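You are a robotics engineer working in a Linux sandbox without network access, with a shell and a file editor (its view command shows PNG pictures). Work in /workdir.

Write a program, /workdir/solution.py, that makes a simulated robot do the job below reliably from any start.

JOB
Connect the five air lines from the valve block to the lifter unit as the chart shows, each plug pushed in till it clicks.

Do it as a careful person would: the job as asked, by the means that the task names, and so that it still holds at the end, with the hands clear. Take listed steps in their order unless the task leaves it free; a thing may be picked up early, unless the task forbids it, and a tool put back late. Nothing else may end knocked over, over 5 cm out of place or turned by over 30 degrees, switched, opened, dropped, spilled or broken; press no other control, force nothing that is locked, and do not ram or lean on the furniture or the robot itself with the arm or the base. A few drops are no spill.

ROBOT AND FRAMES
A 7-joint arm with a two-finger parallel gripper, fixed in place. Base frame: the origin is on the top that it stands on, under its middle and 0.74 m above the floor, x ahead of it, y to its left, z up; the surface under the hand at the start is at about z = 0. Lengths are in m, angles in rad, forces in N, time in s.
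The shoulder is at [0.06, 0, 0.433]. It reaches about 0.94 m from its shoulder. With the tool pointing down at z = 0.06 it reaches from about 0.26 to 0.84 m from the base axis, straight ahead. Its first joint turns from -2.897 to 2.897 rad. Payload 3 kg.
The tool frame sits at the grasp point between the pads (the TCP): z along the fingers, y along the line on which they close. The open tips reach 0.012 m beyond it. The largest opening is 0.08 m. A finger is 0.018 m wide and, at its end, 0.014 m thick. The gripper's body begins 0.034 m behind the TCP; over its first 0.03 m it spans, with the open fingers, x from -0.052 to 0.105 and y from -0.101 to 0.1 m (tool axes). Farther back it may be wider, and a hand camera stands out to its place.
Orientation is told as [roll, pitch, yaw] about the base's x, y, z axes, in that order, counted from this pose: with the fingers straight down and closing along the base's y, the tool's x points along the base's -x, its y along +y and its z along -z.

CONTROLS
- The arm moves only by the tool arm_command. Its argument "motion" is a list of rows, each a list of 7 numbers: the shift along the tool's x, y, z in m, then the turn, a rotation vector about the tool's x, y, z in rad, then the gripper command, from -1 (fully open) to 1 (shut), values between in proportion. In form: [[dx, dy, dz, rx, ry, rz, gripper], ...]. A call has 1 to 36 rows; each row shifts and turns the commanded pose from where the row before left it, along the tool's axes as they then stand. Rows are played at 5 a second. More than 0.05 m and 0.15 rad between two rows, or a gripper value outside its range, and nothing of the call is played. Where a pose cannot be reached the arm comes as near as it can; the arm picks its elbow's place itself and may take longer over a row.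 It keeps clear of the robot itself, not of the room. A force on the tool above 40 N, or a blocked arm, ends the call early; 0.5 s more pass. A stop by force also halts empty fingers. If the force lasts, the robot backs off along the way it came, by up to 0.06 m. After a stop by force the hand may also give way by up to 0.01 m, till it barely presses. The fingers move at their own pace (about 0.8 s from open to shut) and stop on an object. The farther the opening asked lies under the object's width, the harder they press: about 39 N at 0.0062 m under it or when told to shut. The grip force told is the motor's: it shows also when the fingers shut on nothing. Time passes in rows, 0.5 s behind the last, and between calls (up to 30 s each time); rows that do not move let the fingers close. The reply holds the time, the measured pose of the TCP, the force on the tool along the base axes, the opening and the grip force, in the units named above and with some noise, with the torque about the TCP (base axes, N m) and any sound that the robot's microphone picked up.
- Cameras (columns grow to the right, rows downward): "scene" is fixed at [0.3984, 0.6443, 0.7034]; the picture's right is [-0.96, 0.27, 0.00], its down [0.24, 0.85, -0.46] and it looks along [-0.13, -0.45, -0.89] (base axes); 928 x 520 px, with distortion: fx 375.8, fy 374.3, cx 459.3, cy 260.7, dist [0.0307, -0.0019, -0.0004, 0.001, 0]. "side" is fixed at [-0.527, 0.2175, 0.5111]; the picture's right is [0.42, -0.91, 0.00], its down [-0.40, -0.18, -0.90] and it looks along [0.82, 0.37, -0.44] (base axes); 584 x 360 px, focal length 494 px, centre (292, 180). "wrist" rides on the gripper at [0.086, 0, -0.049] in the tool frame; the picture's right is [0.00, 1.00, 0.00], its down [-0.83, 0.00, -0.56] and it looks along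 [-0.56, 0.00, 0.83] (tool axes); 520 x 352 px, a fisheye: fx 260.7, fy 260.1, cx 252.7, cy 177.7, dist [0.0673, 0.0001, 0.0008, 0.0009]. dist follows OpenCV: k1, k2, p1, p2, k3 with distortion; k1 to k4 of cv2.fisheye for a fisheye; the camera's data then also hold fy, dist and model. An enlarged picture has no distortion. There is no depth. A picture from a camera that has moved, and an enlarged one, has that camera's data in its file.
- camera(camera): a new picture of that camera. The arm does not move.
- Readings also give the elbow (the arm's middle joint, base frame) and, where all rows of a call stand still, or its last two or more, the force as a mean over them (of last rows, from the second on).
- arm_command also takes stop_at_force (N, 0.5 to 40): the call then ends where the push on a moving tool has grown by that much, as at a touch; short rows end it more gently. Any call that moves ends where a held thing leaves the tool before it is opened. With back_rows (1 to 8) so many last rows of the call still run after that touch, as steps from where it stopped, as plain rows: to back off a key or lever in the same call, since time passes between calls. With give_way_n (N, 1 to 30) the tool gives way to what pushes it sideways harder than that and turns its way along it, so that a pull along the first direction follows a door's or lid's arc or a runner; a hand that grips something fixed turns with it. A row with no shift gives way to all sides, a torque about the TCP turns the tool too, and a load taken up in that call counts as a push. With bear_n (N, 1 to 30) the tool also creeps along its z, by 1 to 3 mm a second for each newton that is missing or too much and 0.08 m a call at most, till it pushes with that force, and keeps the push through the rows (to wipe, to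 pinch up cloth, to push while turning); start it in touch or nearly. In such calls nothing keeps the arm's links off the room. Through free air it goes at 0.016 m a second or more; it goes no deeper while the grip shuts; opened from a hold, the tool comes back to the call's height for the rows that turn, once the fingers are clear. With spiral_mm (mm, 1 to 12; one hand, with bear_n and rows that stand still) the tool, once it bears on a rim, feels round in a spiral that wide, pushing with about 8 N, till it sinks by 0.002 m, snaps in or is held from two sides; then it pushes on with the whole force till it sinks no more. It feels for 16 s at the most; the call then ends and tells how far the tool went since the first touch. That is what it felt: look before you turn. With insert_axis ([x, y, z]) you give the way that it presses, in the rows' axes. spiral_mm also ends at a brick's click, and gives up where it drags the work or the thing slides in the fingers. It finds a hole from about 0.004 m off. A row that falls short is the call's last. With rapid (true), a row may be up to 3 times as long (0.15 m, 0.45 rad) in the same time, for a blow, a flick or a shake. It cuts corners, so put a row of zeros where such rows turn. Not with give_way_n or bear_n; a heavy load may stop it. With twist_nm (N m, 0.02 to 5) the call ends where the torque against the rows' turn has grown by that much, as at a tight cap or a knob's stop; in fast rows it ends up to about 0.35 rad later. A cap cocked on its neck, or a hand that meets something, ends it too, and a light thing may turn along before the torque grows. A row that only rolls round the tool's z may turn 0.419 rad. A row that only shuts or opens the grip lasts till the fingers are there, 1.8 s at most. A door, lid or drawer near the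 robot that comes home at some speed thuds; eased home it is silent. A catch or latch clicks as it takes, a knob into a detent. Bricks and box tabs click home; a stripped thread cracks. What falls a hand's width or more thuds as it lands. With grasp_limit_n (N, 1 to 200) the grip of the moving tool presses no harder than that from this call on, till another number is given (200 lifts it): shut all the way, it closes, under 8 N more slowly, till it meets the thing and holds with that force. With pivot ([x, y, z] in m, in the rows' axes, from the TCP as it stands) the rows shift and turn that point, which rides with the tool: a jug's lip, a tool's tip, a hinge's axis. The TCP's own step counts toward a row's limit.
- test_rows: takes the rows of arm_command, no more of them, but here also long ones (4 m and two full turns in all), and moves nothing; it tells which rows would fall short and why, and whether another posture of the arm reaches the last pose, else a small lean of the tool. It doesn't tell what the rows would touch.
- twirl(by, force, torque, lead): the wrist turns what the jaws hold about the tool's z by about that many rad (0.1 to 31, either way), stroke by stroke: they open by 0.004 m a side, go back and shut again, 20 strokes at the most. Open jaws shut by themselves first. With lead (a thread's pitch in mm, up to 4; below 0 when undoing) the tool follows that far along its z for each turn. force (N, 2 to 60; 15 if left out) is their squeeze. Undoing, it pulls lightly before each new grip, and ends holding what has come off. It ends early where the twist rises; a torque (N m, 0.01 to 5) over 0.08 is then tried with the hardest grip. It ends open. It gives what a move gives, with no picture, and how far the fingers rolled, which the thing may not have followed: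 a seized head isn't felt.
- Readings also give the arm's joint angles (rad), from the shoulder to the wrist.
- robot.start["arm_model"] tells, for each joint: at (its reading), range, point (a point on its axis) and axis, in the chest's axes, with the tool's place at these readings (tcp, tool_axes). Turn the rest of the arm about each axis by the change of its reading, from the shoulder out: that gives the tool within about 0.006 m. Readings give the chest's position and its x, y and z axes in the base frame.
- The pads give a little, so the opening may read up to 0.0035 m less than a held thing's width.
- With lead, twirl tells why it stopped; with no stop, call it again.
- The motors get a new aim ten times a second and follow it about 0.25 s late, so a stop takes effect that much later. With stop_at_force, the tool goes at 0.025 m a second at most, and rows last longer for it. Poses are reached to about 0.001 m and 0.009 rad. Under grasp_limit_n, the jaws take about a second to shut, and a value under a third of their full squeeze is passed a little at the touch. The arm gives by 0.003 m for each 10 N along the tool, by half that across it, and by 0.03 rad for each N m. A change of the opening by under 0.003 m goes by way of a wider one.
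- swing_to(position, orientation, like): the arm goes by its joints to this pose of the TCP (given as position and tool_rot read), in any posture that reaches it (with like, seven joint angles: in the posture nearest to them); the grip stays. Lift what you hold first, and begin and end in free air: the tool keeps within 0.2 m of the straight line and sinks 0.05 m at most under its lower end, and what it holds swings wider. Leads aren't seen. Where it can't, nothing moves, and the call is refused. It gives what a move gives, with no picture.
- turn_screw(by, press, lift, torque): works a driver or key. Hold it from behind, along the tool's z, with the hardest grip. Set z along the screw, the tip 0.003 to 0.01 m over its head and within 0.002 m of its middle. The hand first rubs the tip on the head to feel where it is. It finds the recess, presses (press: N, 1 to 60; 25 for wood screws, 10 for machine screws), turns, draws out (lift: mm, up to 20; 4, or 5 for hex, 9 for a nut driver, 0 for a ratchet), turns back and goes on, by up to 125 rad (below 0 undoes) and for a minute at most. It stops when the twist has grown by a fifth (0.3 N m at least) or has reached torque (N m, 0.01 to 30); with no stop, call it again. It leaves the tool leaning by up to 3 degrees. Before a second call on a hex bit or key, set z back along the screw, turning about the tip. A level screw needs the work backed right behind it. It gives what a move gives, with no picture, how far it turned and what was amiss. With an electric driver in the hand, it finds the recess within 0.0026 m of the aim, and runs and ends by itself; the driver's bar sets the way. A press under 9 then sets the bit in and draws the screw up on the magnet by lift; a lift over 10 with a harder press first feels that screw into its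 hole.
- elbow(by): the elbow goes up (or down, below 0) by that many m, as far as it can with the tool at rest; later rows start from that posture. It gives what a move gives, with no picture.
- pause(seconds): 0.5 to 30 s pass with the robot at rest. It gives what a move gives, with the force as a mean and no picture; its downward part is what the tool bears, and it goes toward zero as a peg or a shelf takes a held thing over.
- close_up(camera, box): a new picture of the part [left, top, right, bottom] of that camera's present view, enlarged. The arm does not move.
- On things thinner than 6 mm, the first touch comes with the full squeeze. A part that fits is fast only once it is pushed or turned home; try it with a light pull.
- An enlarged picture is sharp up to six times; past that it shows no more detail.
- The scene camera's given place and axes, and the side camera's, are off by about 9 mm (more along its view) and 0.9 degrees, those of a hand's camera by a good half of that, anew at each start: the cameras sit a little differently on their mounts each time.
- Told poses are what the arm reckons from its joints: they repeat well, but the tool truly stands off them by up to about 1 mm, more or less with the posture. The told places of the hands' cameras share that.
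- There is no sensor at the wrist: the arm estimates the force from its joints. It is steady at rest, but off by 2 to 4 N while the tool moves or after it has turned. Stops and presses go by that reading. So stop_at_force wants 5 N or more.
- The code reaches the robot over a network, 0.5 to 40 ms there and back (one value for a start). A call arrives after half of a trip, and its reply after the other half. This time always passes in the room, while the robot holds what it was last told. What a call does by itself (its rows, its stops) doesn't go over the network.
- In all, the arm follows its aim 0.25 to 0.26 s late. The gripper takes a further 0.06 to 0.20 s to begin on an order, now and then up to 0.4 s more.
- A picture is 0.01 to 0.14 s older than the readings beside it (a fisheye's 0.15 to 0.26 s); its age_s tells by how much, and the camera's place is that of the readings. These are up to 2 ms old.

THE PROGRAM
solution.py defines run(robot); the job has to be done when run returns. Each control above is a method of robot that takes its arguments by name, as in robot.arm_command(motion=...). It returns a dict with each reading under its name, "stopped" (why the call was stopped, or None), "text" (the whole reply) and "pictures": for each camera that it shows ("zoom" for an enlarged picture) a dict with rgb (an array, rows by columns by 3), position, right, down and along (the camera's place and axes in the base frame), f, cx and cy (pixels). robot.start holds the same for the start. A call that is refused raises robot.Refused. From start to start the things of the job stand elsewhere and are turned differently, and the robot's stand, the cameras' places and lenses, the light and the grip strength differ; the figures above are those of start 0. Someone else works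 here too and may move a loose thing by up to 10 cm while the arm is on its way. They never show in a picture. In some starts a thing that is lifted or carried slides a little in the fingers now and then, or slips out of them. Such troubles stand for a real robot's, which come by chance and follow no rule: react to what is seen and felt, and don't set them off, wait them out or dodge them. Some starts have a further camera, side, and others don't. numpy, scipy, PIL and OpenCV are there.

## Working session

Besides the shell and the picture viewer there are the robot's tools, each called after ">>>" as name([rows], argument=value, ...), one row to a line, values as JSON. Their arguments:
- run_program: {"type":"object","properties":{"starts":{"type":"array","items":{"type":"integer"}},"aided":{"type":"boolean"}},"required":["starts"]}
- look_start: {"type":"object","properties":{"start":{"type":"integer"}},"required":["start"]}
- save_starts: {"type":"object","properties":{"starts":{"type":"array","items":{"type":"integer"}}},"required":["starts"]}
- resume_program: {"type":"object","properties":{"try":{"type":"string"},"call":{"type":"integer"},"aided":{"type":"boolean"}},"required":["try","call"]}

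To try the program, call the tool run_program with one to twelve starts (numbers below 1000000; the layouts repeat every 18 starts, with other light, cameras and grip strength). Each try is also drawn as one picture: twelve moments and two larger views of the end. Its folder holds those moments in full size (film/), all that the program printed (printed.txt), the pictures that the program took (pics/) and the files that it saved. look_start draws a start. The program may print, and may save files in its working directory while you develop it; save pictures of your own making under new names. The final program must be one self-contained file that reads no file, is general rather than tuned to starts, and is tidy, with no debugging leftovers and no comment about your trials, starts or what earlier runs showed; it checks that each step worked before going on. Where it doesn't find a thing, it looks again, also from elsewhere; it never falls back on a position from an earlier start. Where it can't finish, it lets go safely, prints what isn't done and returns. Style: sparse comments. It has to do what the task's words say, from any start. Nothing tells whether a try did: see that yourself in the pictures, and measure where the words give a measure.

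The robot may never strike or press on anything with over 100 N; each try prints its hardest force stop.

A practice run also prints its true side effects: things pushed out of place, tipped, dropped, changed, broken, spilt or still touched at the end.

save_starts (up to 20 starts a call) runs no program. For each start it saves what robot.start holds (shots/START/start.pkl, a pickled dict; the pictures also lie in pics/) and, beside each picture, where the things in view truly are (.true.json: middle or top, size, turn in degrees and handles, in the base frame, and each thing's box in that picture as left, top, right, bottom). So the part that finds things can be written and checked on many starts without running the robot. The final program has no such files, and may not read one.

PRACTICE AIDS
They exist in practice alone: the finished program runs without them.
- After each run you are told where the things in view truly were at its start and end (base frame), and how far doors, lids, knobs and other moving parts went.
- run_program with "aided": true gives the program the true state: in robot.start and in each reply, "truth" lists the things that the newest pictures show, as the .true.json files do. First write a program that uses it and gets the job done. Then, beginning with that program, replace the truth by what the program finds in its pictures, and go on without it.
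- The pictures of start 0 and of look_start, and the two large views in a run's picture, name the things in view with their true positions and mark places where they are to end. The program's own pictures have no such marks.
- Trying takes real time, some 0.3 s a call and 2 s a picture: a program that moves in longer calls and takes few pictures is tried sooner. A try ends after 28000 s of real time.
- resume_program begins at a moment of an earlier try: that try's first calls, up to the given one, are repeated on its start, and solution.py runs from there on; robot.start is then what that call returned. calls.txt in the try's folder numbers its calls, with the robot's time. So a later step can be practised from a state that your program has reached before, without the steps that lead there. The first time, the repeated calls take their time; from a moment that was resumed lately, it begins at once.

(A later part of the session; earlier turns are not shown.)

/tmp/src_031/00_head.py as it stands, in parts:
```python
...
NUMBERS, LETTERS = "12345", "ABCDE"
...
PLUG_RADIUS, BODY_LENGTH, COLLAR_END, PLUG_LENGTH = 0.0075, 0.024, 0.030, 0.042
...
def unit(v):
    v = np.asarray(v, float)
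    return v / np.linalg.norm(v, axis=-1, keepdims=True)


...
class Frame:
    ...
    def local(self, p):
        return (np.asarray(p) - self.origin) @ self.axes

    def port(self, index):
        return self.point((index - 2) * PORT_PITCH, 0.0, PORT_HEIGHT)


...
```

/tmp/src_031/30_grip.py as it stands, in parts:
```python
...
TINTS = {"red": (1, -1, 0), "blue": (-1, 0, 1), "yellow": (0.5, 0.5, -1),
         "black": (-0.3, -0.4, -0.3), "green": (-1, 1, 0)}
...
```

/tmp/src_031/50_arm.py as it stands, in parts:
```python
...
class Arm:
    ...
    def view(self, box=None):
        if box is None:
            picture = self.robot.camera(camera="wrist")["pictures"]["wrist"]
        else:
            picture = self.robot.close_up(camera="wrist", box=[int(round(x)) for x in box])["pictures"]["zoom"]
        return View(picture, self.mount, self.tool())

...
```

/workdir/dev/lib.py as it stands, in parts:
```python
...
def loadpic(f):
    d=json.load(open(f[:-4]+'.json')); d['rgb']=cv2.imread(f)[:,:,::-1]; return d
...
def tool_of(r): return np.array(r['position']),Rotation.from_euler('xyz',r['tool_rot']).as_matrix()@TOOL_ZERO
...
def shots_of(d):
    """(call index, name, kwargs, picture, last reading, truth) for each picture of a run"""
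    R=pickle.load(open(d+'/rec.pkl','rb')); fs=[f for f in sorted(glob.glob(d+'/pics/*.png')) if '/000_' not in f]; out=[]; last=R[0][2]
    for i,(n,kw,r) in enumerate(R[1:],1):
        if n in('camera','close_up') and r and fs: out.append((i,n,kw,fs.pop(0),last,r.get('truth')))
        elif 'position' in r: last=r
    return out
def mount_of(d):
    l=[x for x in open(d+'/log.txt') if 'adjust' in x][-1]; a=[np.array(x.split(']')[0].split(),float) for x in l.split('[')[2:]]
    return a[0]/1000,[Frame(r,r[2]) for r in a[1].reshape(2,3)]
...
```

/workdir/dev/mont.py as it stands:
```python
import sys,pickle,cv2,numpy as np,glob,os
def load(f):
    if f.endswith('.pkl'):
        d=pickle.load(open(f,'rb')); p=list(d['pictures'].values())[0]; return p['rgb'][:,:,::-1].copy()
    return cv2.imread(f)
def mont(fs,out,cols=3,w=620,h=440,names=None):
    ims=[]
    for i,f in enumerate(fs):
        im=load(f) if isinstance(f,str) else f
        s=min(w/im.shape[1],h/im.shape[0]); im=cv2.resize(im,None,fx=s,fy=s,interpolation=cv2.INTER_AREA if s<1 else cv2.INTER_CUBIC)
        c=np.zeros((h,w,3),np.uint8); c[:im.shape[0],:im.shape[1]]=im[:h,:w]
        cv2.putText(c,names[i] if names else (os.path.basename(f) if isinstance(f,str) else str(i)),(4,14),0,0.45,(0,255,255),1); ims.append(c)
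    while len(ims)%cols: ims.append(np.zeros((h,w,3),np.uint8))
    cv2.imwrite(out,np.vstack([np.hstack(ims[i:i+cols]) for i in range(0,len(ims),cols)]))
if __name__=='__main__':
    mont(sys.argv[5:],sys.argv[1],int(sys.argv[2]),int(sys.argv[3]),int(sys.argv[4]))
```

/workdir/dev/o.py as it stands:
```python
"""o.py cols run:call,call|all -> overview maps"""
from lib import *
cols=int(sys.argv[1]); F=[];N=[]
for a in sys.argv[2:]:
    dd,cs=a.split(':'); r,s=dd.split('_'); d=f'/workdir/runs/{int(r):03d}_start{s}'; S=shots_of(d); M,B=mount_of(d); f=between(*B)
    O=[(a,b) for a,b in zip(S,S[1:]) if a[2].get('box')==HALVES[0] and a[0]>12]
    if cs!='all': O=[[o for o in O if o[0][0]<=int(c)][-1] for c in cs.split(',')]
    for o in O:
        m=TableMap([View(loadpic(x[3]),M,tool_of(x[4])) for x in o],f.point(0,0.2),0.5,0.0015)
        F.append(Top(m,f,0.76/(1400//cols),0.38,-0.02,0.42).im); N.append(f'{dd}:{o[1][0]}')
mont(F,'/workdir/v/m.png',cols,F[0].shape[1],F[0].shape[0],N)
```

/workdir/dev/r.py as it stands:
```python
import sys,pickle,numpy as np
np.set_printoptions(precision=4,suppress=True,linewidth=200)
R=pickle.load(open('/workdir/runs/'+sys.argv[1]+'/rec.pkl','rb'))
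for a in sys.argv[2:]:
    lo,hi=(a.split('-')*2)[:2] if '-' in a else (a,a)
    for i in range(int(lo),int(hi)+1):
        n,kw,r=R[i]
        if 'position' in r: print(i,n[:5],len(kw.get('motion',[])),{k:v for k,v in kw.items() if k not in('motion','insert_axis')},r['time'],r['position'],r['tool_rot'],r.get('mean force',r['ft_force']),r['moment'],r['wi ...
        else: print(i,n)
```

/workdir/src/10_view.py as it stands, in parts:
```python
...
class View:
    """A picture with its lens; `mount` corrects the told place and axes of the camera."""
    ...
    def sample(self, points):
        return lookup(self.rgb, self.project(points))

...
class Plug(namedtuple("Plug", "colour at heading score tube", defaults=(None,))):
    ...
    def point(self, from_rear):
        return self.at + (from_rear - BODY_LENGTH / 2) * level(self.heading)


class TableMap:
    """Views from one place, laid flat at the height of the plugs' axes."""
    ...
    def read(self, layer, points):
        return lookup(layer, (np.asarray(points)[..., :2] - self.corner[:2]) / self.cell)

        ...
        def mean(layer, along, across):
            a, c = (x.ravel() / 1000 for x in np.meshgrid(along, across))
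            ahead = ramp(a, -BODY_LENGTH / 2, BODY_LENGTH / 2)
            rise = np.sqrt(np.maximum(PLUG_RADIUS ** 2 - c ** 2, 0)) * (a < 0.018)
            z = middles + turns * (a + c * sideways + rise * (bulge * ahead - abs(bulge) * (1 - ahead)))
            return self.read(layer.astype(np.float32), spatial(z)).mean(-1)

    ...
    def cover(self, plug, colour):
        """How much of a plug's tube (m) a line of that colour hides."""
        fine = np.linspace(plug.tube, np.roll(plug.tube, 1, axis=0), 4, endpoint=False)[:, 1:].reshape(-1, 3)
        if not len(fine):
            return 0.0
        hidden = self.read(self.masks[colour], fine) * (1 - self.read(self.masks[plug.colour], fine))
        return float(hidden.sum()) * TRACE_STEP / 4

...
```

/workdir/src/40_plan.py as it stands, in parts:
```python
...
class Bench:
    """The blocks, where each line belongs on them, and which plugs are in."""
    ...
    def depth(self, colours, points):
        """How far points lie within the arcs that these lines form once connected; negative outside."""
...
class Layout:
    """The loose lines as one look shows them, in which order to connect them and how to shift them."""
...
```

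>>> run_program(starts=[5404,7294,9001,9002,9003,9006,9008,9009,9010,9014,9015,9017])

```text
start 5404: the program ran to its end; ended at 491 s after 346 calls; force stops 1, the hardest at 40 N; side effects: none; picture: runs/033_start5404/film.png
truly, at the start (base frame, m): red air line middle [0.124, 0.569, 0.005]; red plug middle [0.232, 0.511, 0.007], turned -132.0 degrees; red plug middle [0.188, 0.471, 0.007], turned -131.0 degrees; blue air line middle [-0.096, 0.449, 0.003]; blue plug middle [0.024, 0.451, 0.008], turned -104.0 degrees; blue plug middle [0.01, 0.393, 0.008], turned -104.0 degrees; yellow air line middle [0.243, 0.72, 0.006]; yellow plug middle [0.358, 0.696, 0.007], turned -114.0 degrees; yellow plug middle [0.335, 0.641, 0.007], turned -123.0 degrees; black air line middle [0.086, 0.498, 0.004]; black plug middle [0.176, 0.426, 0.007], turned -144.0 degrees; black plug middle [0.136, 0.386, 0.008], turned -142.0 degrees; green air line middle [0.246, 0.7, 0.003]; green plug middle [0.301, 0.587, 0.008], turned -167.0 degrees; green plug middle [0.237, 0.586, 0.008], turned -163.0 degrees
truly, at the end (base frame, m): red air line middle [0.259, 0.532, 0.02]; red plug middle [0.425, 0.586, 0.042], turned -134.0 degrees; red plug middle [0.206, 0.367, 0.042], turned -135.0 degrees; blue air line middle [0.243, 0.546, 0.021]; blue plug middle [0.397, 0.558, 0.042], turned -135.0 degrees; blue plug middle [0.234, 0.395, 0.042], turned -135.0 degrees; yellow air line middle [0.202, 0.476, 0.023]; yellow plug middle [0.368, 0.53, 0.042], turned -135.0 degrees; yellow plug middle [0.149, 0.31, 0.042], turned -135.0 degrees; black air line middle [0.177, 0.445, 0.02]; black plug middle [0.34, 0.501, 0.042], turned -135.0 degrees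; black plug middle [0.121, 0.282, 0.042], turned 45.0 degrees; green air line middle [0.169, 0.48, 0.019]; green plug middle [0.312, 0.473, 0.042], turned -135.0 degrees; green plug middle [0.177, 0.339, 0.042], turned -135.0 degrees; air line chart middle [0.464, 0.286, 0.133], turned -139.0 degrees
All five air lines are connected.

start 7294: the program ran to its end; ended at 461 s after 292 calls; force stops 0; side effects: none; picture: runs/033_start7294/film.png
truly, at the start (base frame, m): red air line middle [0.124, 0.569, 0.005]; red plug middle [0.232, 0.511, 0.007], turned -132.0 degrees; red plug middle [0.188, 0.471, 0.007], turned -131.0 degrees; blue air line middle [-0.096, 0.449, 0.003]; blue plug middle [0.024, 0.451, 0.008], turned -104.0 degrees; blue plug middle [0.01, 0.393, 0.008], turned -104.0 degrees; yellow air line middle [0.243, 0.72, 0.006]; yellow plug middle [0.358, 0.696, 0.007], turned -114.0 degrees; yellow plug middle [0.335, 0.641, 0.007], turned -123.0 degrees; black air line middle [0.086, 0.498, 0.004]; black plug middle [0.176, 0.426, 0.007], turned -144.0 degrees; black plug middle [0.136, 0.386, 0.008], turned -142.0 degrees; green air line middle [0.246, 0.7, 0.003]; green plug middle [0.301, 0.587, 0.008], turned -167.0 degrees; green plug middle [0.237, 0.586, 0.008], turned -163.0 degrees
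truly, at the end (base frame, m): red air line middle [0.258, 0.531, 0.02]; red plug middle [0.425, 0.586, 0.042], turned -134.0 degrees; red plug middle [0.206, 0.367, 0.042], turned -135.0 degrees; blue air line middle [0.242, 0.545, 0.021]; blue plug middle [0.397, 0.558, 0.042], turned -135.0 degrees; blue plug middle [0.234, 0.395, 0.042], turned -134.0 degrees; yellow air line middle [0.202, 0.475, 0.021]; yellow plug middle [0.368, 0.53, 0.042], turned -134.0 degrees; yellow plug middle [0.149, 0.311, 0.042], turned -135.0 degrees; black air line middle [0.173, 0.444, 0.022]; black plug middle [0.121, 0.282, 0.042], turned 45.0 degrees; black plug middle [0.34, 0.502, 0.043], turned 45.0 degrees; green air line middle [0.169, 0.48, 0.02]; green plug middle [0.312, 0.473, 0.042], turned -135.0 degrees; green plug middle [0.177, 0.339, 0.042], turned -135.0 degrees; air line chart middle [0.464, 0.286, 0.133], turned -139.0 degrees
All five air lines are connected.

start 9001: the program ran to its end; ended at 463 s after 292 calls; force stops 0; side effects: none; picture: runs/033_start9001/film.png
truly, at the start (base frame, m): red air line middle [0.497, 0.32, 0.003]; red plug middle [0.569, 0.225, 0.008], turned -157.0 degrees; red plug middle [0.514, 0.201, 0.008], turned -157.0 degrees; blue air line middle [0.37, 0.283, 0.004]; blue plug middle [0.364, 0.157, 0.008], turned 146.0 degrees; blue plug middle [0.315, 0.191, 0.008], turned 146.0 degrees; yellow air line middle [0.729, 0.314, 0.004]; yellow plug middle [0.814, 0.23, 0.008], turned -149.0 degrees; yellow plug middle [0.763, 0.199, 0.008], turned -149.0 degrees; black air line middle [0.388, 0.349, 0.003]; black plug middle [0.453, 0.248, 0.008], turned -162.0 degrees; black plug middle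 [0.396, 0.23, 0.008], turned -162.0 degrees; green air line middle [0.671, 0.335, 0.004]; green plug middle [0.707, 0.22, 0.008], turned -179.0 degrees; green plug middle [0.647, 0.218, 0.008], turned -178.0 degrees; air line chart middle [0.456, -0.137, 0.133], turned -175.0 degrees
truly, at the end (base frame, m): red air line middle [0.609, 0.193, 0.021]; red plug middle [0.765, 0.114, 0.042], turned -179.0 degrees; red plug middle [0.455, 0.114, 0.042], turned -180.0 degrees; blue air line middle [0.595, 0.211, 0.024]; blue plug middle [0.725, 0.114, 0.042], turned -180.0 degrees; blue plug middle [0.495, 0.114, 0.042], turned -180.0 degrees; yellow air line middle [0.529, 0.192, 0.021]; yellow plug middle [0.685, 0.114, 0.042], turned -180.0 degrees; yellow plug middle [0.375, 0.114, 0.042], turned -180.0 degrees; black air line middle [0.489, 0.195, 0.029]; black plug middle [0.335, 0.114, 0.042], turned 0.0 degrees; black plug middle [0.645, 0.114, 0.042], turned 0.0 degrees; green air line middle [0.512, 0.219, 0.02]; green plug middle [0.415, 0.114, 0.042], turned 0.0 degrees; green plug middle [0.605, 0.114, 0.042], turned 1.0 degrees; air line chart middle [0.456, -0.137, 0.133], turned -175.0 degrees
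All five air lines are connected.

start 9002: the program ran to its end; ended at 474 s after 282 calls; force stops 0; side effects: none; picture: runs/033_start9002/film.png
truly, at the start (base frame, m): red air line middle [0.434, 0.334, 0.004]; red plug middle [0.521, 0.253, 0.007], turned -151.0 degrees; red plug middle [0.47, 0.218, 0.007], turned -149.0 degrees; blue air line middle [0.321, 0.43, 0.003]; blue plug middle [0.339, 0.312, 0.008], turned 175.0 degrees; blue plug middle [0.28, 0.318, 0.008], turned 174.0 degrees; yellow air line middle [0.735, 0.315, 0.003]; yellow plug middle [0.731, 0.196, 0.008], turned 164.0 degrees; yellow plug middle [0.674, 0.212, 0.008], turned 164.0 degrees; black air line middle [0.391, 0.359, 0.004]; black plug middle [0.414, 0.242, 0.008], turned 179.0 degrees; black plug middle [0.355, 0.245, 0.008], turned 179.0 degrees; green air line middle [0.585, 0.325, 0.003]; green plug middle [0.629, 0.213, 0.008], turned -173.0 degrees; green plug middle [0.569, 0.206, 0.008], turned -173.0 degrees; air line chart middle [0.469, -0.063, 0.133], turned -177.0 degrees
truly, at the end (base frame, m): red air line middle [0.56, 0.244, 0.021]; red plug middle [0.715, 0.164, 0.042], turned -179.0 degrees; red plug middle [0.405, 0.164, 0.042], turned 179.0 degrees; blue air line middle [0.557, 0.264, 0.022]; blue plug middle [0.675, 0.164, 0.042], turned -180.0 degrees; blue plug middle [0.445, 0.164, 0.042], turned -180.0 degrees; yellow air line middle [0.48, 0.245, 0.028]; yellow plug middle [0.635, 0.164, 0.042], turned -180.0 degrees; yellow plug middle [0.325, 0.164, 0.042], turned 180.0 degrees; black air line middle [0.439, 0.243, 0.022]; black plug middle [0.285, 0.165, 0.042], turned 0.0 degrees; black plug middle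 [0.595, 0.164, 0.042], turned 0.0 degrees; green air line middle [0.459, 0.269, 0.02]; green plug middle [0.555, 0.164, 0.042], turned -179.0 degrees; green plug middle [0.365, 0.164, 0.042], turned -180.0 degrees; air line chart middle [0.469, -0.063, 0.133], turned -177.0 degrees
All five air lines are connected.

start 9003: the program ran to its end; ended at 454 s after 298 calls; force stops 1, the hardest at 40 N; side effects: none; picture: runs/033_start9003/film.png
truly, at the start (base frame, m): red air line middle [0.544, 0.328, 0.003]; red plug middle [0.587, 0.216, 0.008], turned -173.0 degrees; red plug middle [0.527, 0.209, 0.008], turned -173.0 degrees; blue air line middle [0.329, 0.388, 0.003]; blue plug middle [0.364, 0.274, 0.008], turned -177.0 degrees; blue plug middle [0.305, 0.271, 0.008], turned -177.0 degrees; yellow air line middle [0.773, 0.301, 0.003]; yellow plug middle [0.829, 0.195, 0.008], turned -166.0 degrees; yellow plug middle [0.771, 0.181, 0.008], turned -166.0 degrees; black air line middle [0.456, 0.373, 0.003]; black plug middle [0.48, 0.255, 0.008], turned 177.0 degrees; black plug middle [0.42, 0.258, 0.008], turned 177.0 degrees; green air line middle [0.65, 0.302, 0.003]; green plug middle [0.693, 0.19, 0.008], turned -174.0 degrees; green plug middle [0.633, 0.183, 0.008], turned -174.0 degrees
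truly, at the end (base frame, m): red air line middle [0.609, 0.193, 0.02]; red plug middle [0.765, 0.114, 0.042], turned -180.0 degrees; red plug middle [0.455, 0.114, 0.042], turned 180.0 degrees; blue air line middle [0.609, 0.213, 0.019]; blue plug middle [0.725, 0.114, 0.042], turned 180.0 degrees; blue plug middle [0.495, 0.114, 0.042], turned 180.0 degrees; yellow air line middle [0.53, 0.192, 0.021]; yellow plug middle [0.685, 0.114, 0.042], turned -180.0 degrees; yellow plug middle [0.375, 0.114, 0.042], turned 180.0 degrees; black air line middle [0.49, 0.193, 0.022]; black plug middle [0.645, 0.114, 0.042], turned -179.0 degrees; black plug middle [0.335, 0.114, 0.042], turned 180.0 degrees; green air line middle [0.509, 0.22, 0.02]; green plug middle [0.605, 0.114, 0.042], turned -179.0 degrees; green plug middle [0.415, 0.114, 0.042], turned 180.0 degrees; air line chart middle [0.448, -0.134, 0.133], turned 175.0 degrees
All five air lines are connected.

start 9006: the program ran to its end; ended at 415 s after 252 calls; force stops 0; side effects: none; picture: runs/033_start9006/film.png
truly, at the start (base frame, m): red air line middle [0.625, -0.168, 0.005]; red plug middle [0.548, -0.264, 0.007], turned 132.0 degrees; red plug middle [0.517, -0.213, 0.007], turned 129.0 degrees; blue air line middle [0.431, -0.027, 0.003]; blue plug middle [0.35, -0.116, 0.008], turned 123.0 degrees; blue plug middle [0.317, -0.066, 0.008], turned 123.0 degrees; yellow air line middle [0.75, -0.248, 0.004]; yellow plug middle [0.675, -0.342, 0.008], turned 128.0 degrees; yellow plug middle [0.639, -0.294, 0.008], turned 126.0 degrees; black air line middle [0.562, -0.121, 0.003]; black plug middle [0.459, -0.179, 0.008], turned 108.0 degrees; black plug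 middle [0.441, -0.122, 0.008], turned 104.0 degrees; green air line middle [0.722, -0.344, 0.003]; green plug middle [0.629, -0.42, 0.008], turned 115.0 degrees; green plug middle [0.604, -0.365, 0.008], turned 115.0 degrees; air line chart middle [0.292, -0.477, 0.133], turned 139.0 degrees
truly, at the end (base frame, m): red air line middle [0.567, -0.294, 0.02]; red plug middle [0.621, -0.46, 0.042], turned 136.0 degrees; red plug middle [0.402, -0.241, 0.042], turned 135.0 degrees; blue air line middle [0.577, -0.275, 0.026]; blue plug middle [0.593, -0.432, 0.043], turned -48.0 degrees; blue plug middle [0.431, -0.269, 0.042], turned 135.0 degrees; yellow air line middle [0.511, -0.237, 0.022]; yellow plug middle [0.565, -0.404, 0.042], turned 136.0 degrees; yellow plug middle [0.346, -0.185, 0.042], turned 135.0 degrees; black air line middle [0.482, -0.21, 0.02]; black plug middle [0.537, -0.375, 0.042], turned 136.0 degrees; black plug middle [0.318, -0.156, 0.042], turned 135.0 degrees; green air line middle [0.515, -0.204, 0.02]; green plug middle [0.508, -0.347, 0.042], turned 136.0 degrees; green plug middle [0.374, -0.213, 0.042], turned 135.0 degrees; air line chart middle [0.292, -0.477, 0.133], turned 139.0 degrees
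All five air lines are connected.

start 9008: the program ran to its end; ended at 554 s after 346 calls; force stops 0; side effects: none; picture: runs/033_start9008/film.png
truly, at the start (base frame, m): red air line middle [0.562, 0.394, 0.003]; red plug middle [0.57, 0.275, 0.008], turned 170.0 degrees; red plug middle [0.511, 0.286, 0.008], turned 170.0 degrees; blue air line middle [0.357, 0.428, 0.003]; blue plug middle [0.392, 0.313, 0.008], turned -177.0 degrees; blue plug middle [0.333, 0.31, 0.008], turned -177.0 degrees; yellow air line middle [0.785, 0.322, 0.004]; yellow plug middle [0.848, 0.222, 0.008], turned -161.0 degrees; yellow plug middle [0.792, 0.202, 0.007], turned -170.0 degrees; black air line middle [0.48, 0.296, 0.003]; black plug middle [0.566, 0.206, 0.008], turned -177.0 degrees; black plug middle [0.506, 0.203, 0.008], turned -177.0 degrees; green air line middle [0.7, 0.379, 0.005]; green plug middle [0.685, 0.263, 0.007], turned 155.0 degrees; green plug middle [0.629, 0.28, 0.007], turned 162.0 degrees; air line chart middle [0.467, -0.073, 0.133], turned 176.0 degrees
truly, at the end (base frame, m): red air line middle [0.61, 0.241, 0.028]; red plug middle [0.455, 0.164, 0.042], turned -180.0 degrees; red plug middle [0.765, 0.164, 0.042], turned 8.0 degrees; blue air line middle [0.606, 0.264, 0.022]; blue plug middle [0.725, 0.164, 0.042], turned -179.0 degrees; blue plug middle [0.495, 0.164, 0.042], turned -179.0 degrees; yellow air line middle [0.53, 0.243, 0.023]; yellow plug middle [0.685, 0.164, 0.042], turned -180.0 degrees; yellow plug middle [0.375, 0.164, 0.042], turned -180.0 degrees; black air line middle [0.488, 0.238, 0.031]; black plug middle [0.645, 0.164, 0.042], turned 1.0 degrees; black plug middle [0.335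, 0.164, 0.042], turned -180.0 degrees; green air line middle [0.509, 0.268, 0.016]; green plug middle [0.605, 0.164, 0.042], turned -180.0 degrees; green plug middle [0.415, 0.164, 0.042], turned 180.0 degrees; air line chart middle [0.467, -0.073, 0.133], turned 176.0 degrees
All five air lines are connected.

start 9009: the program ran to its end; ended at 452 s after 285 calls; force stops 1, the hardest at 45 N; side effects: none; picture: runs/033_start9009/film.png
truly, at the start (base frame, m): red air line middle [0.533, 0.478, 0.003]; red plug middle [0.592, 0.374, 0.008], turned -165.0 degrees; red plug middle [0.535, 0.358, 0.008], turned -165.0 degrees; blue air line middle [0.33, 0.393, 0.003]; blue plug middle [0.284, 0.283, 0.008], turned 143.0 degrees; blue plug middle [0.236, 0.319, 0.008], turned 143.0 degrees; yellow air line middle [0.74, 0.381, 0.003]; yellow plug middle [0.788, 0.271, 0.008], turned -171.0 degrees; yellow plug middle [0.729, 0.261, 0.008], turned -171.0 degrees; black air line middle [0.412, 0.445, 0.005]; black plug middle [0.444, 0.329, 0.008], turned -177.0 degrees; black plug middle [0.39, 0.329, 0.007], turned 179.0 degrees; green air line middle [0.538, 0.389, 0.007]; green plug middle [0.55, 0.269, 0.008], turned 168.0 degrees; green plug middle [0.492, 0.281, 0.008], turned 168.0 degrees
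truly, at the end (base frame, m): red air line middle [0.559, 0.297, 0.038]; red plug middle [0.715, 0.214, 0.042], turned -179.0 degrees; red plug middle [0.405, 0.214, 0.042], turned -180.0 degrees; blue air line middle [0.557, 0.317, 0.041]; blue plug middle [0.675, 0.214, 0.042], turned -180.0 degrees; blue plug middle [0.445, 0.214, 0.042], turned -179.0 degrees; yellow air line middle [0.48, 0.297, 0.043]; yellow plug middle [0.635, 0.214, 0.042], turned -179.0 degrees; yellow plug middle [0.325, 0.214, 0.042], turned 180.0 degrees; black air line middle [0.447, 0.296, 0.021]; black plug middle [0.595, 0.217, 0.042], turned -179.0 degrees; black plug middle [0.285, 0.215, 0.041], turned 179.0 degrees; green air line middle [0.468, 0.307, 0.033]; green plug middle [0.555, 0.214, 0.042], turned -1.0 degrees; green plug middle [0.365, 0.214, 0.042], turned -180.0 degrees; air line chart middle [0.463, -0.024, 0.133], turned 177.0 degrees
All five air lines are connected.

start 9010: the program ran to its end; ended at 521 s after 323 calls; force stops 0; side effects: none; picture: runs/033_start9010/film.png
truly, at the start (base frame, m): red air line middle [0.095, 0.648, 0.003]; red plug middle [0.212, 0.622, 0.008], turned -116.0 degrees; red plug middle [0.186, 0.569, 0.008], turned -117.0 degrees; blue air line middle [-0.04, 0.386, 0.003]; blue plug middle [0.063, 0.333, 0.008], turned -131.0 degrees; blue plug middle [0.032, 0.288, 0.008], turned -132.0 degrees; yellow air line middle [0.275, 0.725, 0.003]; yellow plug middle [0.383, 0.674, 0.008], turned -130.0 degrees; yellow plug middle [0.344, 0.628, 0.008], turned -130.0 degrees; black air line middle [0.047, 0.494, 0.005]; black plug middle [0.15, 0.451, 0.007], turned 73.0 degrees; black plug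 middle [0.101, 0.393, 0.008], turned 25.0 degrees; green air line middle [0.21, 0.634, 0.003]; green plug middle [0.306, 0.585, 0.008], turned -116.0 degrees; green plug middle [0.28, 0.531, 0.008], turned -116.0 degrees
truly, at the end (base frame, m): red air line middle [0.258, 0.531, 0.021]; red plug middle [0.425, 0.586, 0.042], turned -135.0 degrees; red plug middle [0.206, 0.367, 0.042], turned -135.0 degrees; blue air line middle [0.242, 0.546, 0.022]; blue plug middle [0.396, 0.558, 0.043], turned -134.0 degrees; blue plug middle [0.234, 0.395, 0.042], turned -134.0 degrees; yellow air line middle [0.203, 0.475, 0.021]; yellow plug middle [0.368, 0.53, 0.042], turned -135.0 degrees; yellow plug middle [0.149, 0.311, 0.042], turned -135.0 degrees; black air line middle [0.174, 0.446, 0.022]; black plug middle [0.121, 0.282, 0.042], turned 45.0 degrees; black plug middle [0.34, 0.501, 0.042], turned 46.0 degrees; green air line middle [0.174, 0.477, 0.03]; green plug middle [0.177, 0.339, 0.042], turned -135.0 degrees; green plug middle [0.312, 0.473, 0.042], turned 46.0 degrees; air line chart middle [0.491, 0.332, 0.133], turned -142.0 degrees
All five air lines are connected.

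start 9014: the program ran to its end; ended at 456 s after 285 calls; force stops 0; side effects: none; picture: runs/033_start9014/film.png
truly, at the start (base frame, m): red air line middle [0.485, 0.402, 0.003]; red plug middle [0.53, 0.291, 0.008], turned -172.0 degrees; red plug middle [0.471, 0.283, 0.008], turned -172.0 degrees; blue air line middle [0.275, 0.386, 0.003]; blue plug middle [0.277, 0.264, 0.008], turned 171.0 degrees; blue plug middle [0.221, 0.282, 0.008], turned 166.0 degrees; yellow air line middle [0.734, 0.331, 0.003]; yellow plug middle [0.819, 0.247, 0.008], turned -149.0 degrees; yellow plug middle [0.767, 0.216, 0.008], turned -149.0 degrees; black air line middle [0.345, 0.409, 0.005]; black plug middle [0.39, 0.291, 0.007], turned -169.0 degrees; black plug middle [0.324, 0.296, 0.007], turned -176.0 degrees; green air line middle [0.576, 0.423, 0.003]; green plug middle [0.636, 0.319, 0.008], turned -165.0 degrees; green plug middle [0.578, 0.303, 0.008], turned -165.0 degrees; air line chart middle [0.503, -0.022, 0.133], turned -177.0 degrees
truly, at the end (base frame, m): red air line middle [0.559, 0.293, 0.02]; red plug middle [0.715, 0.214, 0.042], turned -179.0 degrees; red plug middle [0.405, 0.214, 0.042], turned 180.0 degrees; blue air line middle [0.557, 0.314, 0.021]; blue plug middle [0.675, 0.214, 0.042], turned -180.0 degrees; blue plug middle [0.445, 0.214, 0.042], turned -180.0 degrees; yellow air line middle [0.48, 0.294, 0.026]; yellow plug middle [0.635, 0.214, 0.042], turned -180.0 degrees; yellow plug middle [0.325, 0.214, 0.042], turned -180.0 degrees; black air line middle [0.44, 0.293, 0.021]; black plug middle [0.595, 0.214, 0.042], turned -179.0 degrees; black plug middle [0.285, 0.214, 0.042], turned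 -180.0 degrees; green air line middle [0.461, 0.319, 0.018]; green plug middle [0.555, 0.214, 0.042], turned 180.0 degrees; green plug middle [0.365, 0.214, 0.042], turned -180.0 degrees; air line chart middle [0.503, -0.022, 0.133], turned -177.0 degrees
All five air lines are connected.

start 9015: the program ran to its end; ended at 392 s after 256 calls; force stops 0; side effects: none; picture: runs/033_start9015/film.png
truly, at the start (base frame, m): red air line middle [0.459, 0.356, 0.003]; red plug middle [0.52, 0.253, 0.008], turned -164.0 degrees; red plug middle [0.463, 0.236, 0.008], turned -164.0 degrees; blue air line middle [0.322, 0.45, 0.003]; blue plug middle [0.386, 0.348, 0.008], turned -162.0 degrees; blue plug middle [0.329, 0.33, 0.008], turned -162.0 degrees; yellow air line middle [0.735, 0.326, 0.003]; yellow plug middle [0.768, 0.211, 0.008], turned -179.0 degrees; yellow plug middle [0.709, 0.209, 0.008], turned -179.0 degrees; black air line middle [0.379, 0.328, 0.003]; black plug middle [0.42, 0.216, 0.008], turned -174.0 degrees; black plug middle [0.361, 0.21, 0.008], turned -174.0 degrees; green air line middle [0.661, 0.399, 0.003]; green plug middle [0.692, 0.283, 0.008], turned -180.0 degrees; green plug middle [0.632, 0.283, 0.008], turned -180.0 degrees; air line chart middle [0.435, -0.057, 0.133], turned 173.0 degrees
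truly, at the end (base frame, m): red air line middle [0.557, 0.242, 0.023]; red plug middle [0.715, 0.164, 0.042], turned -2.0 degrees; red plug middle [0.405, 0.164, 0.042], turned -180.0 degrees; blue air line middle [0.557, 0.264, 0.023]; blue plug middle [0.675, 0.164, 0.043], turned -180.0 degrees; blue plug middle [0.445, 0.164, 0.042], turned -180.0 degrees; yellow air line middle [0.479, 0.245, 0.027]; yellow plug middle [0.635, 0.164, 0.042], turned -180.0 degrees; yellow plug middle [0.325, 0.164, 0.042], turned 180.0 degrees; black air line middle [0.44, 0.243, 0.022]; black plug middle [0.595, 0.164, 0.042], turned -179.0 degrees; black plug middle [0.285, 0.164, 0.042], turned -180.0 degrees; green air line middle [0.46, 0.269, 0.019]; green plug middle [0.555, 0.164, 0.042], turned -180.0 degrees; green plug middle [0.365, 0.164, 0.042], turned -180.0 degrees; air line chart middle [0.435, -0.057, 0.133], turned 173.0 degrees
All five air lines are connected.

start 9017: the program ran to its end; ended at 624 s after 414 calls; force stops 0; side effects: none; picture: runs/033_start9017/film.png
truly, at the start (base frame, m): red air line middle [0.609, 0.451, 0.003]; red plug middle [0.583, 0.334, 0.008], turned 153.0 degrees; red plug middle [0.53, 0.361, 0.008], turned 153.0 degrees; blue air line middle [0.356, 0.497, 0.003]; blue plug middle [0.39, 0.382, 0.008], turned -178.0 degrees; blue plug middle [0.33, 0.381, 0.008], turned -178.0 degrees; yellow air line middle [0.79, 0.255, 0.003]; yellow plug middle [0.882, 0.179, 0.008], turned -144.0 degrees; yellow plug middle [0.834, 0.143, 0.008], turned -148.0 degrees; black air line middle [0.412, 0.379, 0.003]; black plug middle [0.491, 0.289, 0.008], turned -153.0 degrees; black plug middle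 [0.438, 0.262, 0.008], turned -153.0 degrees; green air line middle [0.734, 0.393, 0.003]; green plug middle [0.775, 0.28, 0.008], turned -175.0 degrees; green plug middle [0.715, 0.275, 0.008], turned -175.0 degrees
truly, at the end (base frame, m): red air line middle [0.609, 0.293, 0.02]; red plug middle [0.765, 0.214, 0.042], turned -179.0 degrees; red plug middle [0.455, 0.214, 0.042], turned 180.0 degrees; blue air line middle [0.61, 0.313, 0.02]; blue plug middle [0.725, 0.214, 0.042], turned -179.0 degrees; blue plug middle [0.495, 0.214, 0.042], turned -180.0 degrees; yellow air line middle [0.529, 0.295, 0.03]; yellow plug middle [0.375, 0.214, 0.042], turned 0.0 degrees; yellow plug middle [0.685, 0.214, 0.042], turned 1.0 degrees; black air line middle [0.489, 0.293, 0.023]; black plug middle [0.645, 0.214, 0.042], turned -179.0 degrees; black plug middle [0.335, 0.214, 0.042], turned 180.0 degrees; green air line middle [0.506, 0.319, 0.02]; green plug middle [0.605, 0.214, 0.042], turned -179.0 degrees; green plug middle [0.415, 0.214, 0.042], turned -179.0 degrees; air line chart middle [0.639, -0.031, 0.133], turned 179.0 degrees
All five air lines are connected.
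```

```bash
cd /workdir && python dev/s.py 33 | sed 's/[0-9]*:[a-z][a-z][a-z][A-E1-5] ok /. /g' | cut -c1-700; awk -F'[][ ]' '$2>=225' runs/033_start9009/log.txt | grep -v "plug \|MISSING\|soar\|^\[[0-9]* [0-9]*s\]      " | cut -c1-200; ls runs/033_start9009/pics/*.png | tail -2
```

```text
== 5404 **2:REFUSED swing_to it found no way there; ** **3:REFUSED swing_to it found no way there; ** **4:REFUSED swing_to it found no way there; ** **5:REFUSED swing_to it found no way there; ** **6:REFUSED swing_to it found no way there; ** **7:REFUSED swing_to it found no way there; ** **8:REFUSED swing_to it found no way there; ** **9:REFUSED swing_to it found no way there; ** **10:REFUSED swing_to it found no way there; ** **11:REFUSED swing_to it found no way there; ** **12:REFUSED swing_to it found no way there; ** **13:REFUSED swing_to it found no way there; ** **14:REFUSED swing_to it found no way there; ** **15:REFUSED swing_to it found no way there; ** **17:REFUSED swing_to it fou
== 7294 **2:REFUSED swing_to it found no way there; ** **3:REFUSED swing_to it found no way there; ** **4:REFUSED swing_to it found no way there; ** **5:REFUSED swing_to it found no way there; ** **6:REFUSED swing_to it found no way there; ** **7:REFUSED swing_to it found no way there; ** **9:REFUSED swing_to it found no way there; ** **10:REFUSED swing_to it found no way there; ** **11:REFUSED swing_to it found no way there; ** **12:REFUSED swing_to it found no way there; ** <rkygb> . . 78:blaE B(plug) ~bla^ . . . . 187:greC **193:BACK OUT** ok . 231:bluA B(plug) ~blu^ . . END 461s real s 794.5
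== 9001 <rbkgy> . . <ygbk> . M M . M M 123:greC B(plug) ~gre^ . . . . 228:blaE B(plug) ~bla^ . . END 463s real s 810.5
== 9002 <rkgyb> 22:redB [29: 9: the held thing left the tool] **29:red it slipped out of the fingers** . . . . 121:greC B(line) ~gre . . 177:yelD B(plug) ~yel . . . . END 474s real s 781.6
== 9003 <rkgyb> . . <gybk> 64:greC B(line) ~gre [70: 1: F passed its limit at 40 N ] <ybkg> . 101:yel3 B(plug) ~yel^ . . 160:blu2 **170:blue it sits badly in the fingers** . 199:blaE **213:SECOND LOOK 0.4491 0.6591 [ 3.8 -0.2 -1.** ok [222:OOR: row 5 (row 5: joint 5, 6 at its end (1 is at the shoulder); short] [223:OOR: row 1 (row 1: joint 5, 6 at its end (1 is at the shoulder); short] [224:OOR: row 1 (row 1: joint 5, 6 at its end (1 is at the shoulder); short] [225:OOR: row 1 (row 1: joint 5, 6 at its end (1 is at the shoulder); short] [226:OOR: row 1 (row 1: joint 5, 6 at its end (1 is at the shoulder); short] [227:OOR: row 1 (row 1: joint 5, 6 at its end (1 is at the shoulder); short] [22
== 9006 <rkygb> . . . . . . 150:greC B(line) ~gre . . . . END 416s real s 679.4
== 9008 <kgyrb> 22:blaE **34:black it sits badly in the fingers** [36: 5: F changed by as much as was asked] <gkyrb> . <gykrb> 65:gre5 B(plug) ~gre^ 82:gre5 B(plug) ~gre^ . M M <rykb> 127:redB B(line) ~red^ 142:redB B(line) ~red <yrkb> . <ykrb> 178:yel3 B(plug) ~yel^ . . <kbr> . <rb> . . . . END 554s real s 931.6
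== 9009 <kgryb> . . 67:greC [75: 8: F passed its limit at 45 N ] **75:green it was stopped on its way** . 106:gre5 B(plug) ~gre^ **111:green a connected line lies against its ** 116:gre5 B(plug) ~red <gyrb> . . . . . . . END 452s real s 757.3
== 9010 <kyrgb> . . <gyrb> 71:greC B(line) ~gre 85:greC B(line) ~red <yrgb> . 121:yel3 B(plug) ~yel 137:yel3 B(plug) ~yel^ . 174:redB B(plug) ~gre . . . . . . END 521s real s 861.4
== 9014 <rkgyb> . 44:red1 B(plug) ~red^ . . . 125:greC B(line) ~gre . . 181:yelD B(reached) ~yel . . . . END 456s real s 763.4
== 9015 <rkgyb> . . 65:blaE **79:SECOND LOOK 0.4361 0.6142 [-1.3 -0.2  0.** ok . . . 154:yelD B(plug) ~yel . . . . END 392s real s 662.7
== 9017 M <rbkgy> . M . M . M . M M M . M M M 167:bla4 [175:heard: thud |  12: the held thing left the tool] **175:black it slipped out of the fingers** M M M 189:bla4 B(plug) ~bla^ M M M . M M M 242:greC B(plug) ~gre M . M . M 316:yelD B(reached) ~yel 330:yelD B(plug) ~yel 346:yelD **358:yellow it sits badly in the fingers** . . END 624s real s 1027
[227 355s] grip [ 2.8 -0.6  0.2] 0.876 0.5649  port [-1.1 -0.   0.4] roll 0
[229 360s]    > the tool went since the first touch: [-0.0003, -0.0079, 0.0001] | heard: snap | stopped in row 3: it sank and bears again, or is held from two sides
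[229 360s] pushed [-81.4  23.3  49.2] [ 3.6  8.2 -4.1]
[230 361s] given 0
[238 369s] ===== order blue
[238 369s] connect blue A
[242 379s] grasp 0.9508  cost 0.3668 [353.   0.] 0.029 2.201
[245 384s] took 0.0134 0.9063 -7.8 0.387
[245 384s] landing [-0.13  0.23  0.  ] 0.3746
[248 398s] top [ 0.5   0.58  0.23  1.16 -0.33  1.38  1.37]
[251 405s] grip [-2.7 -0.6 -0.6] -0.3132 0.5934  port [-1.  0.  0.] roll 0
[253 410s]    > the tool went since the first touch: [0.0001, -0.0081, 0.0002] | heard: snap | stopped in row 3: it sank and bears again, or is held from two sides
[253 410s] pushed [-81.4  18.1  49.3] [  7.2  10.9 -11.6]
[254 411s] given 0
[262 420s] ===== order blue
[262 420s] connect blue 2
[265 423s] grasp 1.041  cost 0.01363 [128.   0.] 0.029 0.0818
[269 429s] took 0.0139 0.1063 3.79 -0.112
[272 434s] grip [ 2.9 -0.9 -0.4] 0.2995 0.5563  port [-0.4  0.   0.2] roll 0
[274 440s]    > the tool went since the first touch: [0.0001, -0.0084, 0.0003] | heard: snap | stopped in row 3: it sank and bears again, or is held from two sides
[274 440s] pushed [-41.4  23.4  49.6] [ 2.6  7.6 -6. ]
[275 441s] given 0.1
[281 447s]   seat 1 red 0 0.9114
[281 447s]   seat 2 blue 0 0.9492
[281 447s]   seat 3 yellow 0.5 0.9057
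[281 447s]   seat 4 black 3.5 0.7923
[281 447s]   seat 5 green 0 0.9681
[283 449s]   seat A blue -1 0.8342
[283 449s]   seat B red 0 0.7007
[283 449s]   seat C green 0.5 0.8236
[283 449s]   seat D yellow 0.5 0.7764
[283 449s]   seat E black 2 0.6527
[285 452s] real s 757.3
runs/033_start9009/pics/320_zoom.png
runs/033_start9009/pics/322_zoom.png
```

```bash
cd /workdir && awk -F'[][ ]' '$2>=22 && $2<=80' runs/033_start9009/log.txt | grep -v "plug \|MISSING\|soar\|^\[[0-9]* [0-9]*s\]      " | cut -c1-220; python dev/r.py 033_start9009 72-77 | cut -c1-200; cd dev; python o.py 3 33_9009:44,67,90; cp ../v/m.png ../v/a.png; python - <<'E'
import cv2,numpy as np
a=cv2.imread('/workdir/v/a.png'); z=[cv2.resize(cv2.imread(f'/workdir/runs/033_start9009/pics/{n}_zoom.png'),(a.shape[1]//2,)*2) for n in (320,322)]
z=np.hstack(z)[120:580]; cv2.imwrite('/workdir/v/m.png',np.vstack([a[:,:z.shape[1]],z]))
E
grep -h "seat " ../runs/0[23]*/log.txt | awk '$7>0.25{print $5, $6}' | sort | uniq -c | awk '{printf "%s %s:%s; ", $2,$3,$1}'
```

```text
[22 24s] edge 0.332 0.1919 0.0129
[22 24s] ===== order black green red yellow blue
[22 24s] connect black E
[26 34s] grasp 0.9836  cost 1.034 [44.  0.] 0.029 0.6933
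[31 48s] took 0.0134 -0.09368 4.74 -0.564
[31 48s] landing [0.05 0.24 0.  ] 0.8495
[33 54s] top [ 1.95  0.26 -1.2   1.83  0.05  1.14  1.18]
[36 61s] grip [-0.3 -0.7 -0.1] 0.6948 0.5442  port [-0.5 -0.   0.1] roll 0
[38 66s]    > the tool went since the first touch: [0.0, -0.0077, 0.0003] | heard: snap | stopped in row 3: it sank and bears again, or is held from two sides
[38 66s] pushed [78.9 20.8 49.1] [-0.9  6.5  0.6]
[39 68s] given 0.1
[47 77s] ===== order black green red yellow blue
[47 77s] connect black 4
[50 81s] grasp 1.015  cost 4 [111.   0.] 0.037 0
[53 87s] took 0.0134 0.2063 -2.63 -0.229
[56 92s] grip [ 1.4 -0.5  0.1] -0.01165 0.5823  port [-0.8 -0.   0.1] roll 0
[58 97s]    > the tool went since the first touch: [-0.0004, -0.0103, 0.0006] | heard: snap | stopped in row 3: it sank and bears again, or is held from two sides
[58 97s] pushed [38.7 22.1 49.5] [ 0.8  8.  -4.5]
[59 98s] given 0.1
[67 106s] ===== order green red yellow blue
[67 106s] connect green C
[70 109s] grasp 0.9913  cost 1.641 [44.  0.] 0.029 4.672
[74 116s] took 0.0133 -0.09368 3.69 -0.59
[74 116s] landing [-0.15  0.13  0.  ] 0.1331
[75 119s]    > stopped in row 8: the force on the tool passed its limit at 45 N (the readings are from after the stop)
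[75 119s] FAILED green it was stopped on its way
[75 119s] put down [-0.105  0.106  0.019]
72 arm_c 7 {'stop_at_force': 14} 113.7 [0.4935, 0.2943, 0.014] [-0.002, -0.199, -1.775] [-0.3, -1.0, -0.1] [0.06, -0.03, -0.02] 0.0294  
73 arm_c 1 {} 114.4 [0.4935, 0.2944, 0.0141] [-0.002, -0.199, -1.775] [-0.4, -0.9, -0.3] [0.03, -0.05, -0.02] 0.0294  
74 arm_c 3 {} 115.9 [0.4934, 0.2945, 0.0142] [0.005, -0.204, -1.777] [-0.48, -1.06, 0.19] [0.1, 0.03, -0.03] 0.0133  
75 arm_c 18 {} 118.9 [0.523, 0.2935, 0.1452] [-0.054, -0.244, -1.223] [0.2, -9.1, -9.5] [0.04, 0.34, -0.1] 0.0133 stopped in row 8: the force on the tool  
76 arm_c 13 {} 122.0 [0.6051, 0.3155, 0.0437] [0.011, -0.192, -1.564] [0.2, -1.1, 0.2] [0.03, 0.02, -0.02] 0.0133  
77 arm_c 5 {'stop_at_force': 14} 123.5 [0.6053, 0.3154, 0.0221] [0.009, -0.194, -1.564] [1.5, 0.9, -0.5] [-0.07, 0.2, 0.04] 0.0133  
black -0.5:8; black -1:2; black -1.5:6; black -2:19; black -2.5:12; black -3:3; black 0:20; black 0.5:8; black 1:9; black 1.5:3; black 2:1; black 3.5:1; blue -0.5:12; blue -1:5; blue -1.5:1; blue -2:1; blue 0:44; blue 0.5:18; blue 1:6; blue 1.5:1; green -0.5:3; green -1:2; green -1.5:1; green -2.5:1; green 0:29; green 0.5:27; green 1:14; green 1.5:10; green 2:2; red -0.5:7; red -1:3; red -2:1; red 0:42; red 0.5:24; red 1:15; red 1.5:3; red 5.5:1; red 6:2; red 6.5:1; red 7.5:1; red 8:1; red 9:1; yellow -0.5:1; yellow -1:1; yellow -1.5:1; yellow -2:1; yellow 0:21; yellow 0.5:43; yellow 1:17; yellow 1.5:8; 
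```

View /workdir/v/m.png

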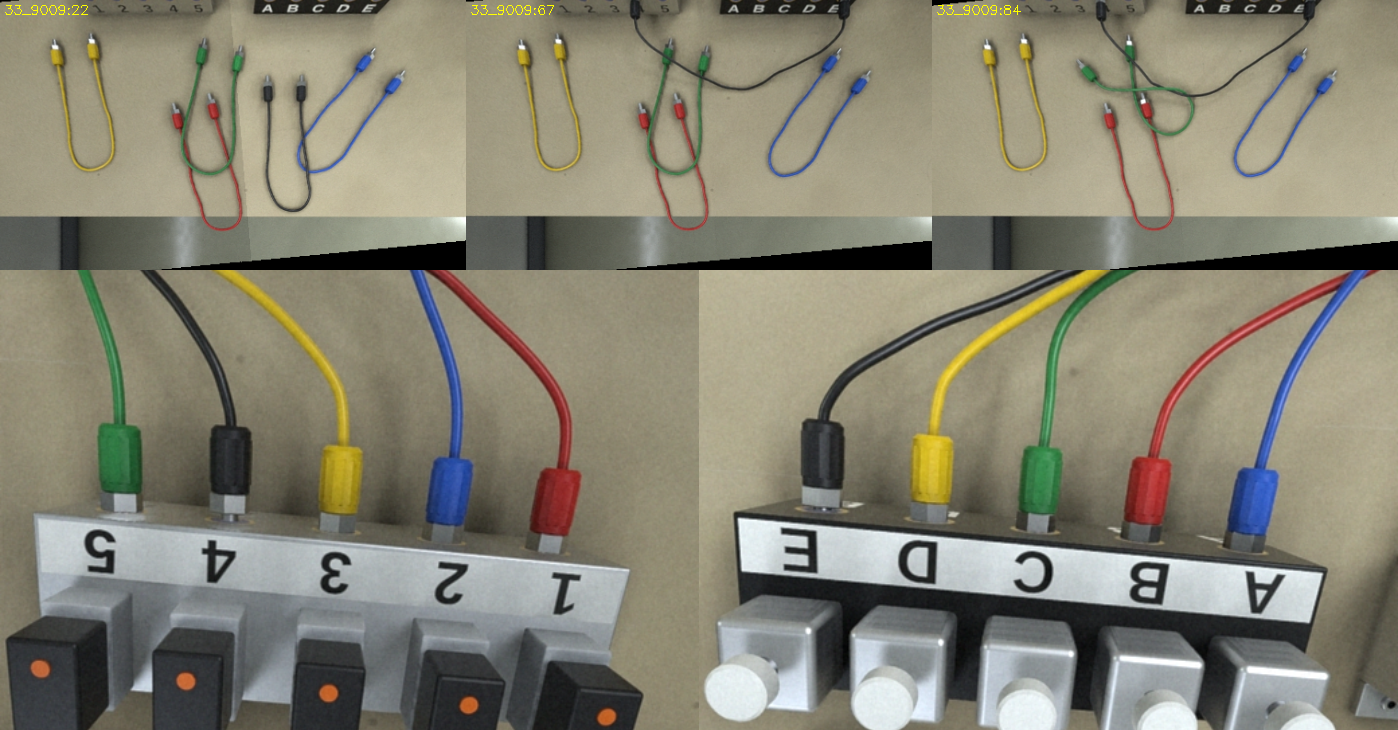

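```bash
cd /workdir/dev && cat > t16.py <<'E'
from lib import *
def protrusion(view, port):
    rear, outs = port.point(COLLAR_END - 0.001), np.arange(-0.007, 0.018, 0.0001)
    side = unit(np.cross(port.block.out, view.at - rear))
    angles = np.radians([-55, -45, -35, 35, 45, 55])[:, None]
    rim = rear + 0.0064 * (np.sin(angles) * side + np.cos(angles) * np.cross(side, port.block.out))
    tint = np.sqrt(view.sample(rim + outs[:, None, None] * port.block.out)).mean(1) @ TINTS[port.colour]
    drop = np.convolve(tint, np.sin(np.linspace(-np.pi, np.pi, 41)), "valid")
    return outs[20 + drop.argmax()]
CH={'red': ('1', 'B'), 'blue': ('2', 'A'), 'yellow': ('3', 'D'), 'black': ('4', 'E'), 'green': ('5', 'C')}
A=[];N=[]
for d in sorted(glob.glob('/workdir/runs/0*_*')):
    if int(d.split('/')[-1][:3]) not in (17,18,22,24,25,33) or 'All five' not in open(d+'/printed.txt').read(): continue
    M,B=mount_of(d); b=Bench(B,[list(NUMBERS),list(LETTERS)],CH); S=shots_of(d)[-2:]
    V=[View(loadpic(x[3]),M,tool_of(x[4])) for x in S]
    A.append([protrusion(V[p.side],p)*1000 for p in b.ports]); N.append(d[14:])
A=np.array(A); print(len(A)); print(A.mean(0).round(2),A.std(0).round(2),A.min(0),A.max(0),sep='\n')
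R=A.reshape(-1,2,5); R=(R-np.median(R,axis=2,keepdims=True)).reshape(-1,10); print(R.mean(0).round(2),R.std(0).round(2),sep='\n')
for n,r,a in zip(N,R,A):
    if abs(r).max()>0.55: print(n,a.round(1))
d='/workdir/runs/033_start9009'; S=shots_of(d); M,B=mount_of(d); b=Bench(B,[list(NUMBERS),list(LETTERS)],CH); b.seated={p for p in b.ports if p.colour=='black'}; b.edge=.33
m=TableMap([View(loadpic(x[3]),M,tool_of(x[4])) for x in S if x[0] in (66,67)],b.frame.point(0,0.2),0.5,0.0013,B); L=Layout(b,m,0.55)
for p in L.plugs: print(p.colour,b.frame.local(p.at)[:2],b.depth(['black'],p.at).round(3),round(m.cover(p._replace(tube=p.tube[:30]),'black')*1000,1))
E
python t16.py
```

```text
64
[0.66 0.78 0.71 0.75 0.75 0.68 0.68 0.63 0.65 0.68]
[0.57 0.53 0.54 0.63 0.58 0.49 0.47 0.46 0.46 0.49]
[-1.1 -0.7 -0.8 -0.8 -0.7 -0.2 -0.1 -0.2 -0.2 -0.3]
[2.2 2.3 2.2 3.7 2.6 1.6 1.5 1.5 1.5 1.8]
[-0.05  0.06 -0.    0.04  0.04  0.02  0.03 -0.03 -0.01  0.03]
[0.11 0.08 0.07 0.4  0.22 0.1  0.09 0.06 0.08 0.24]
024_start3609 [1.  1.  1.  1.  2.6 0.  0.1 0.1 0.2 0.2]
033_start9002 [1.2 1.3 1.3 1.1 1.2 0.2 0.2 0.1 0.1 1.2]
033_start9009 [0.3 0.4 0.6 3.7 0.5 0.3 0.4 0.3 0.5 1.8]
red [-0.032  0.162] -0.056 0.3
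red [-0.09   0.178] -0.09 5.0
blue [0.211 0.084] -0.032 0.0
blue [0.259 0.12 ] -0.081 0.0
yellow [-0.286  0.076] -0.146 0.0
yellow [-0.227  0.066] -0.108 0.0
green [0.007 0.084] 0.028 1.6
green [-0.052  0.073] 0.002 0.0
```

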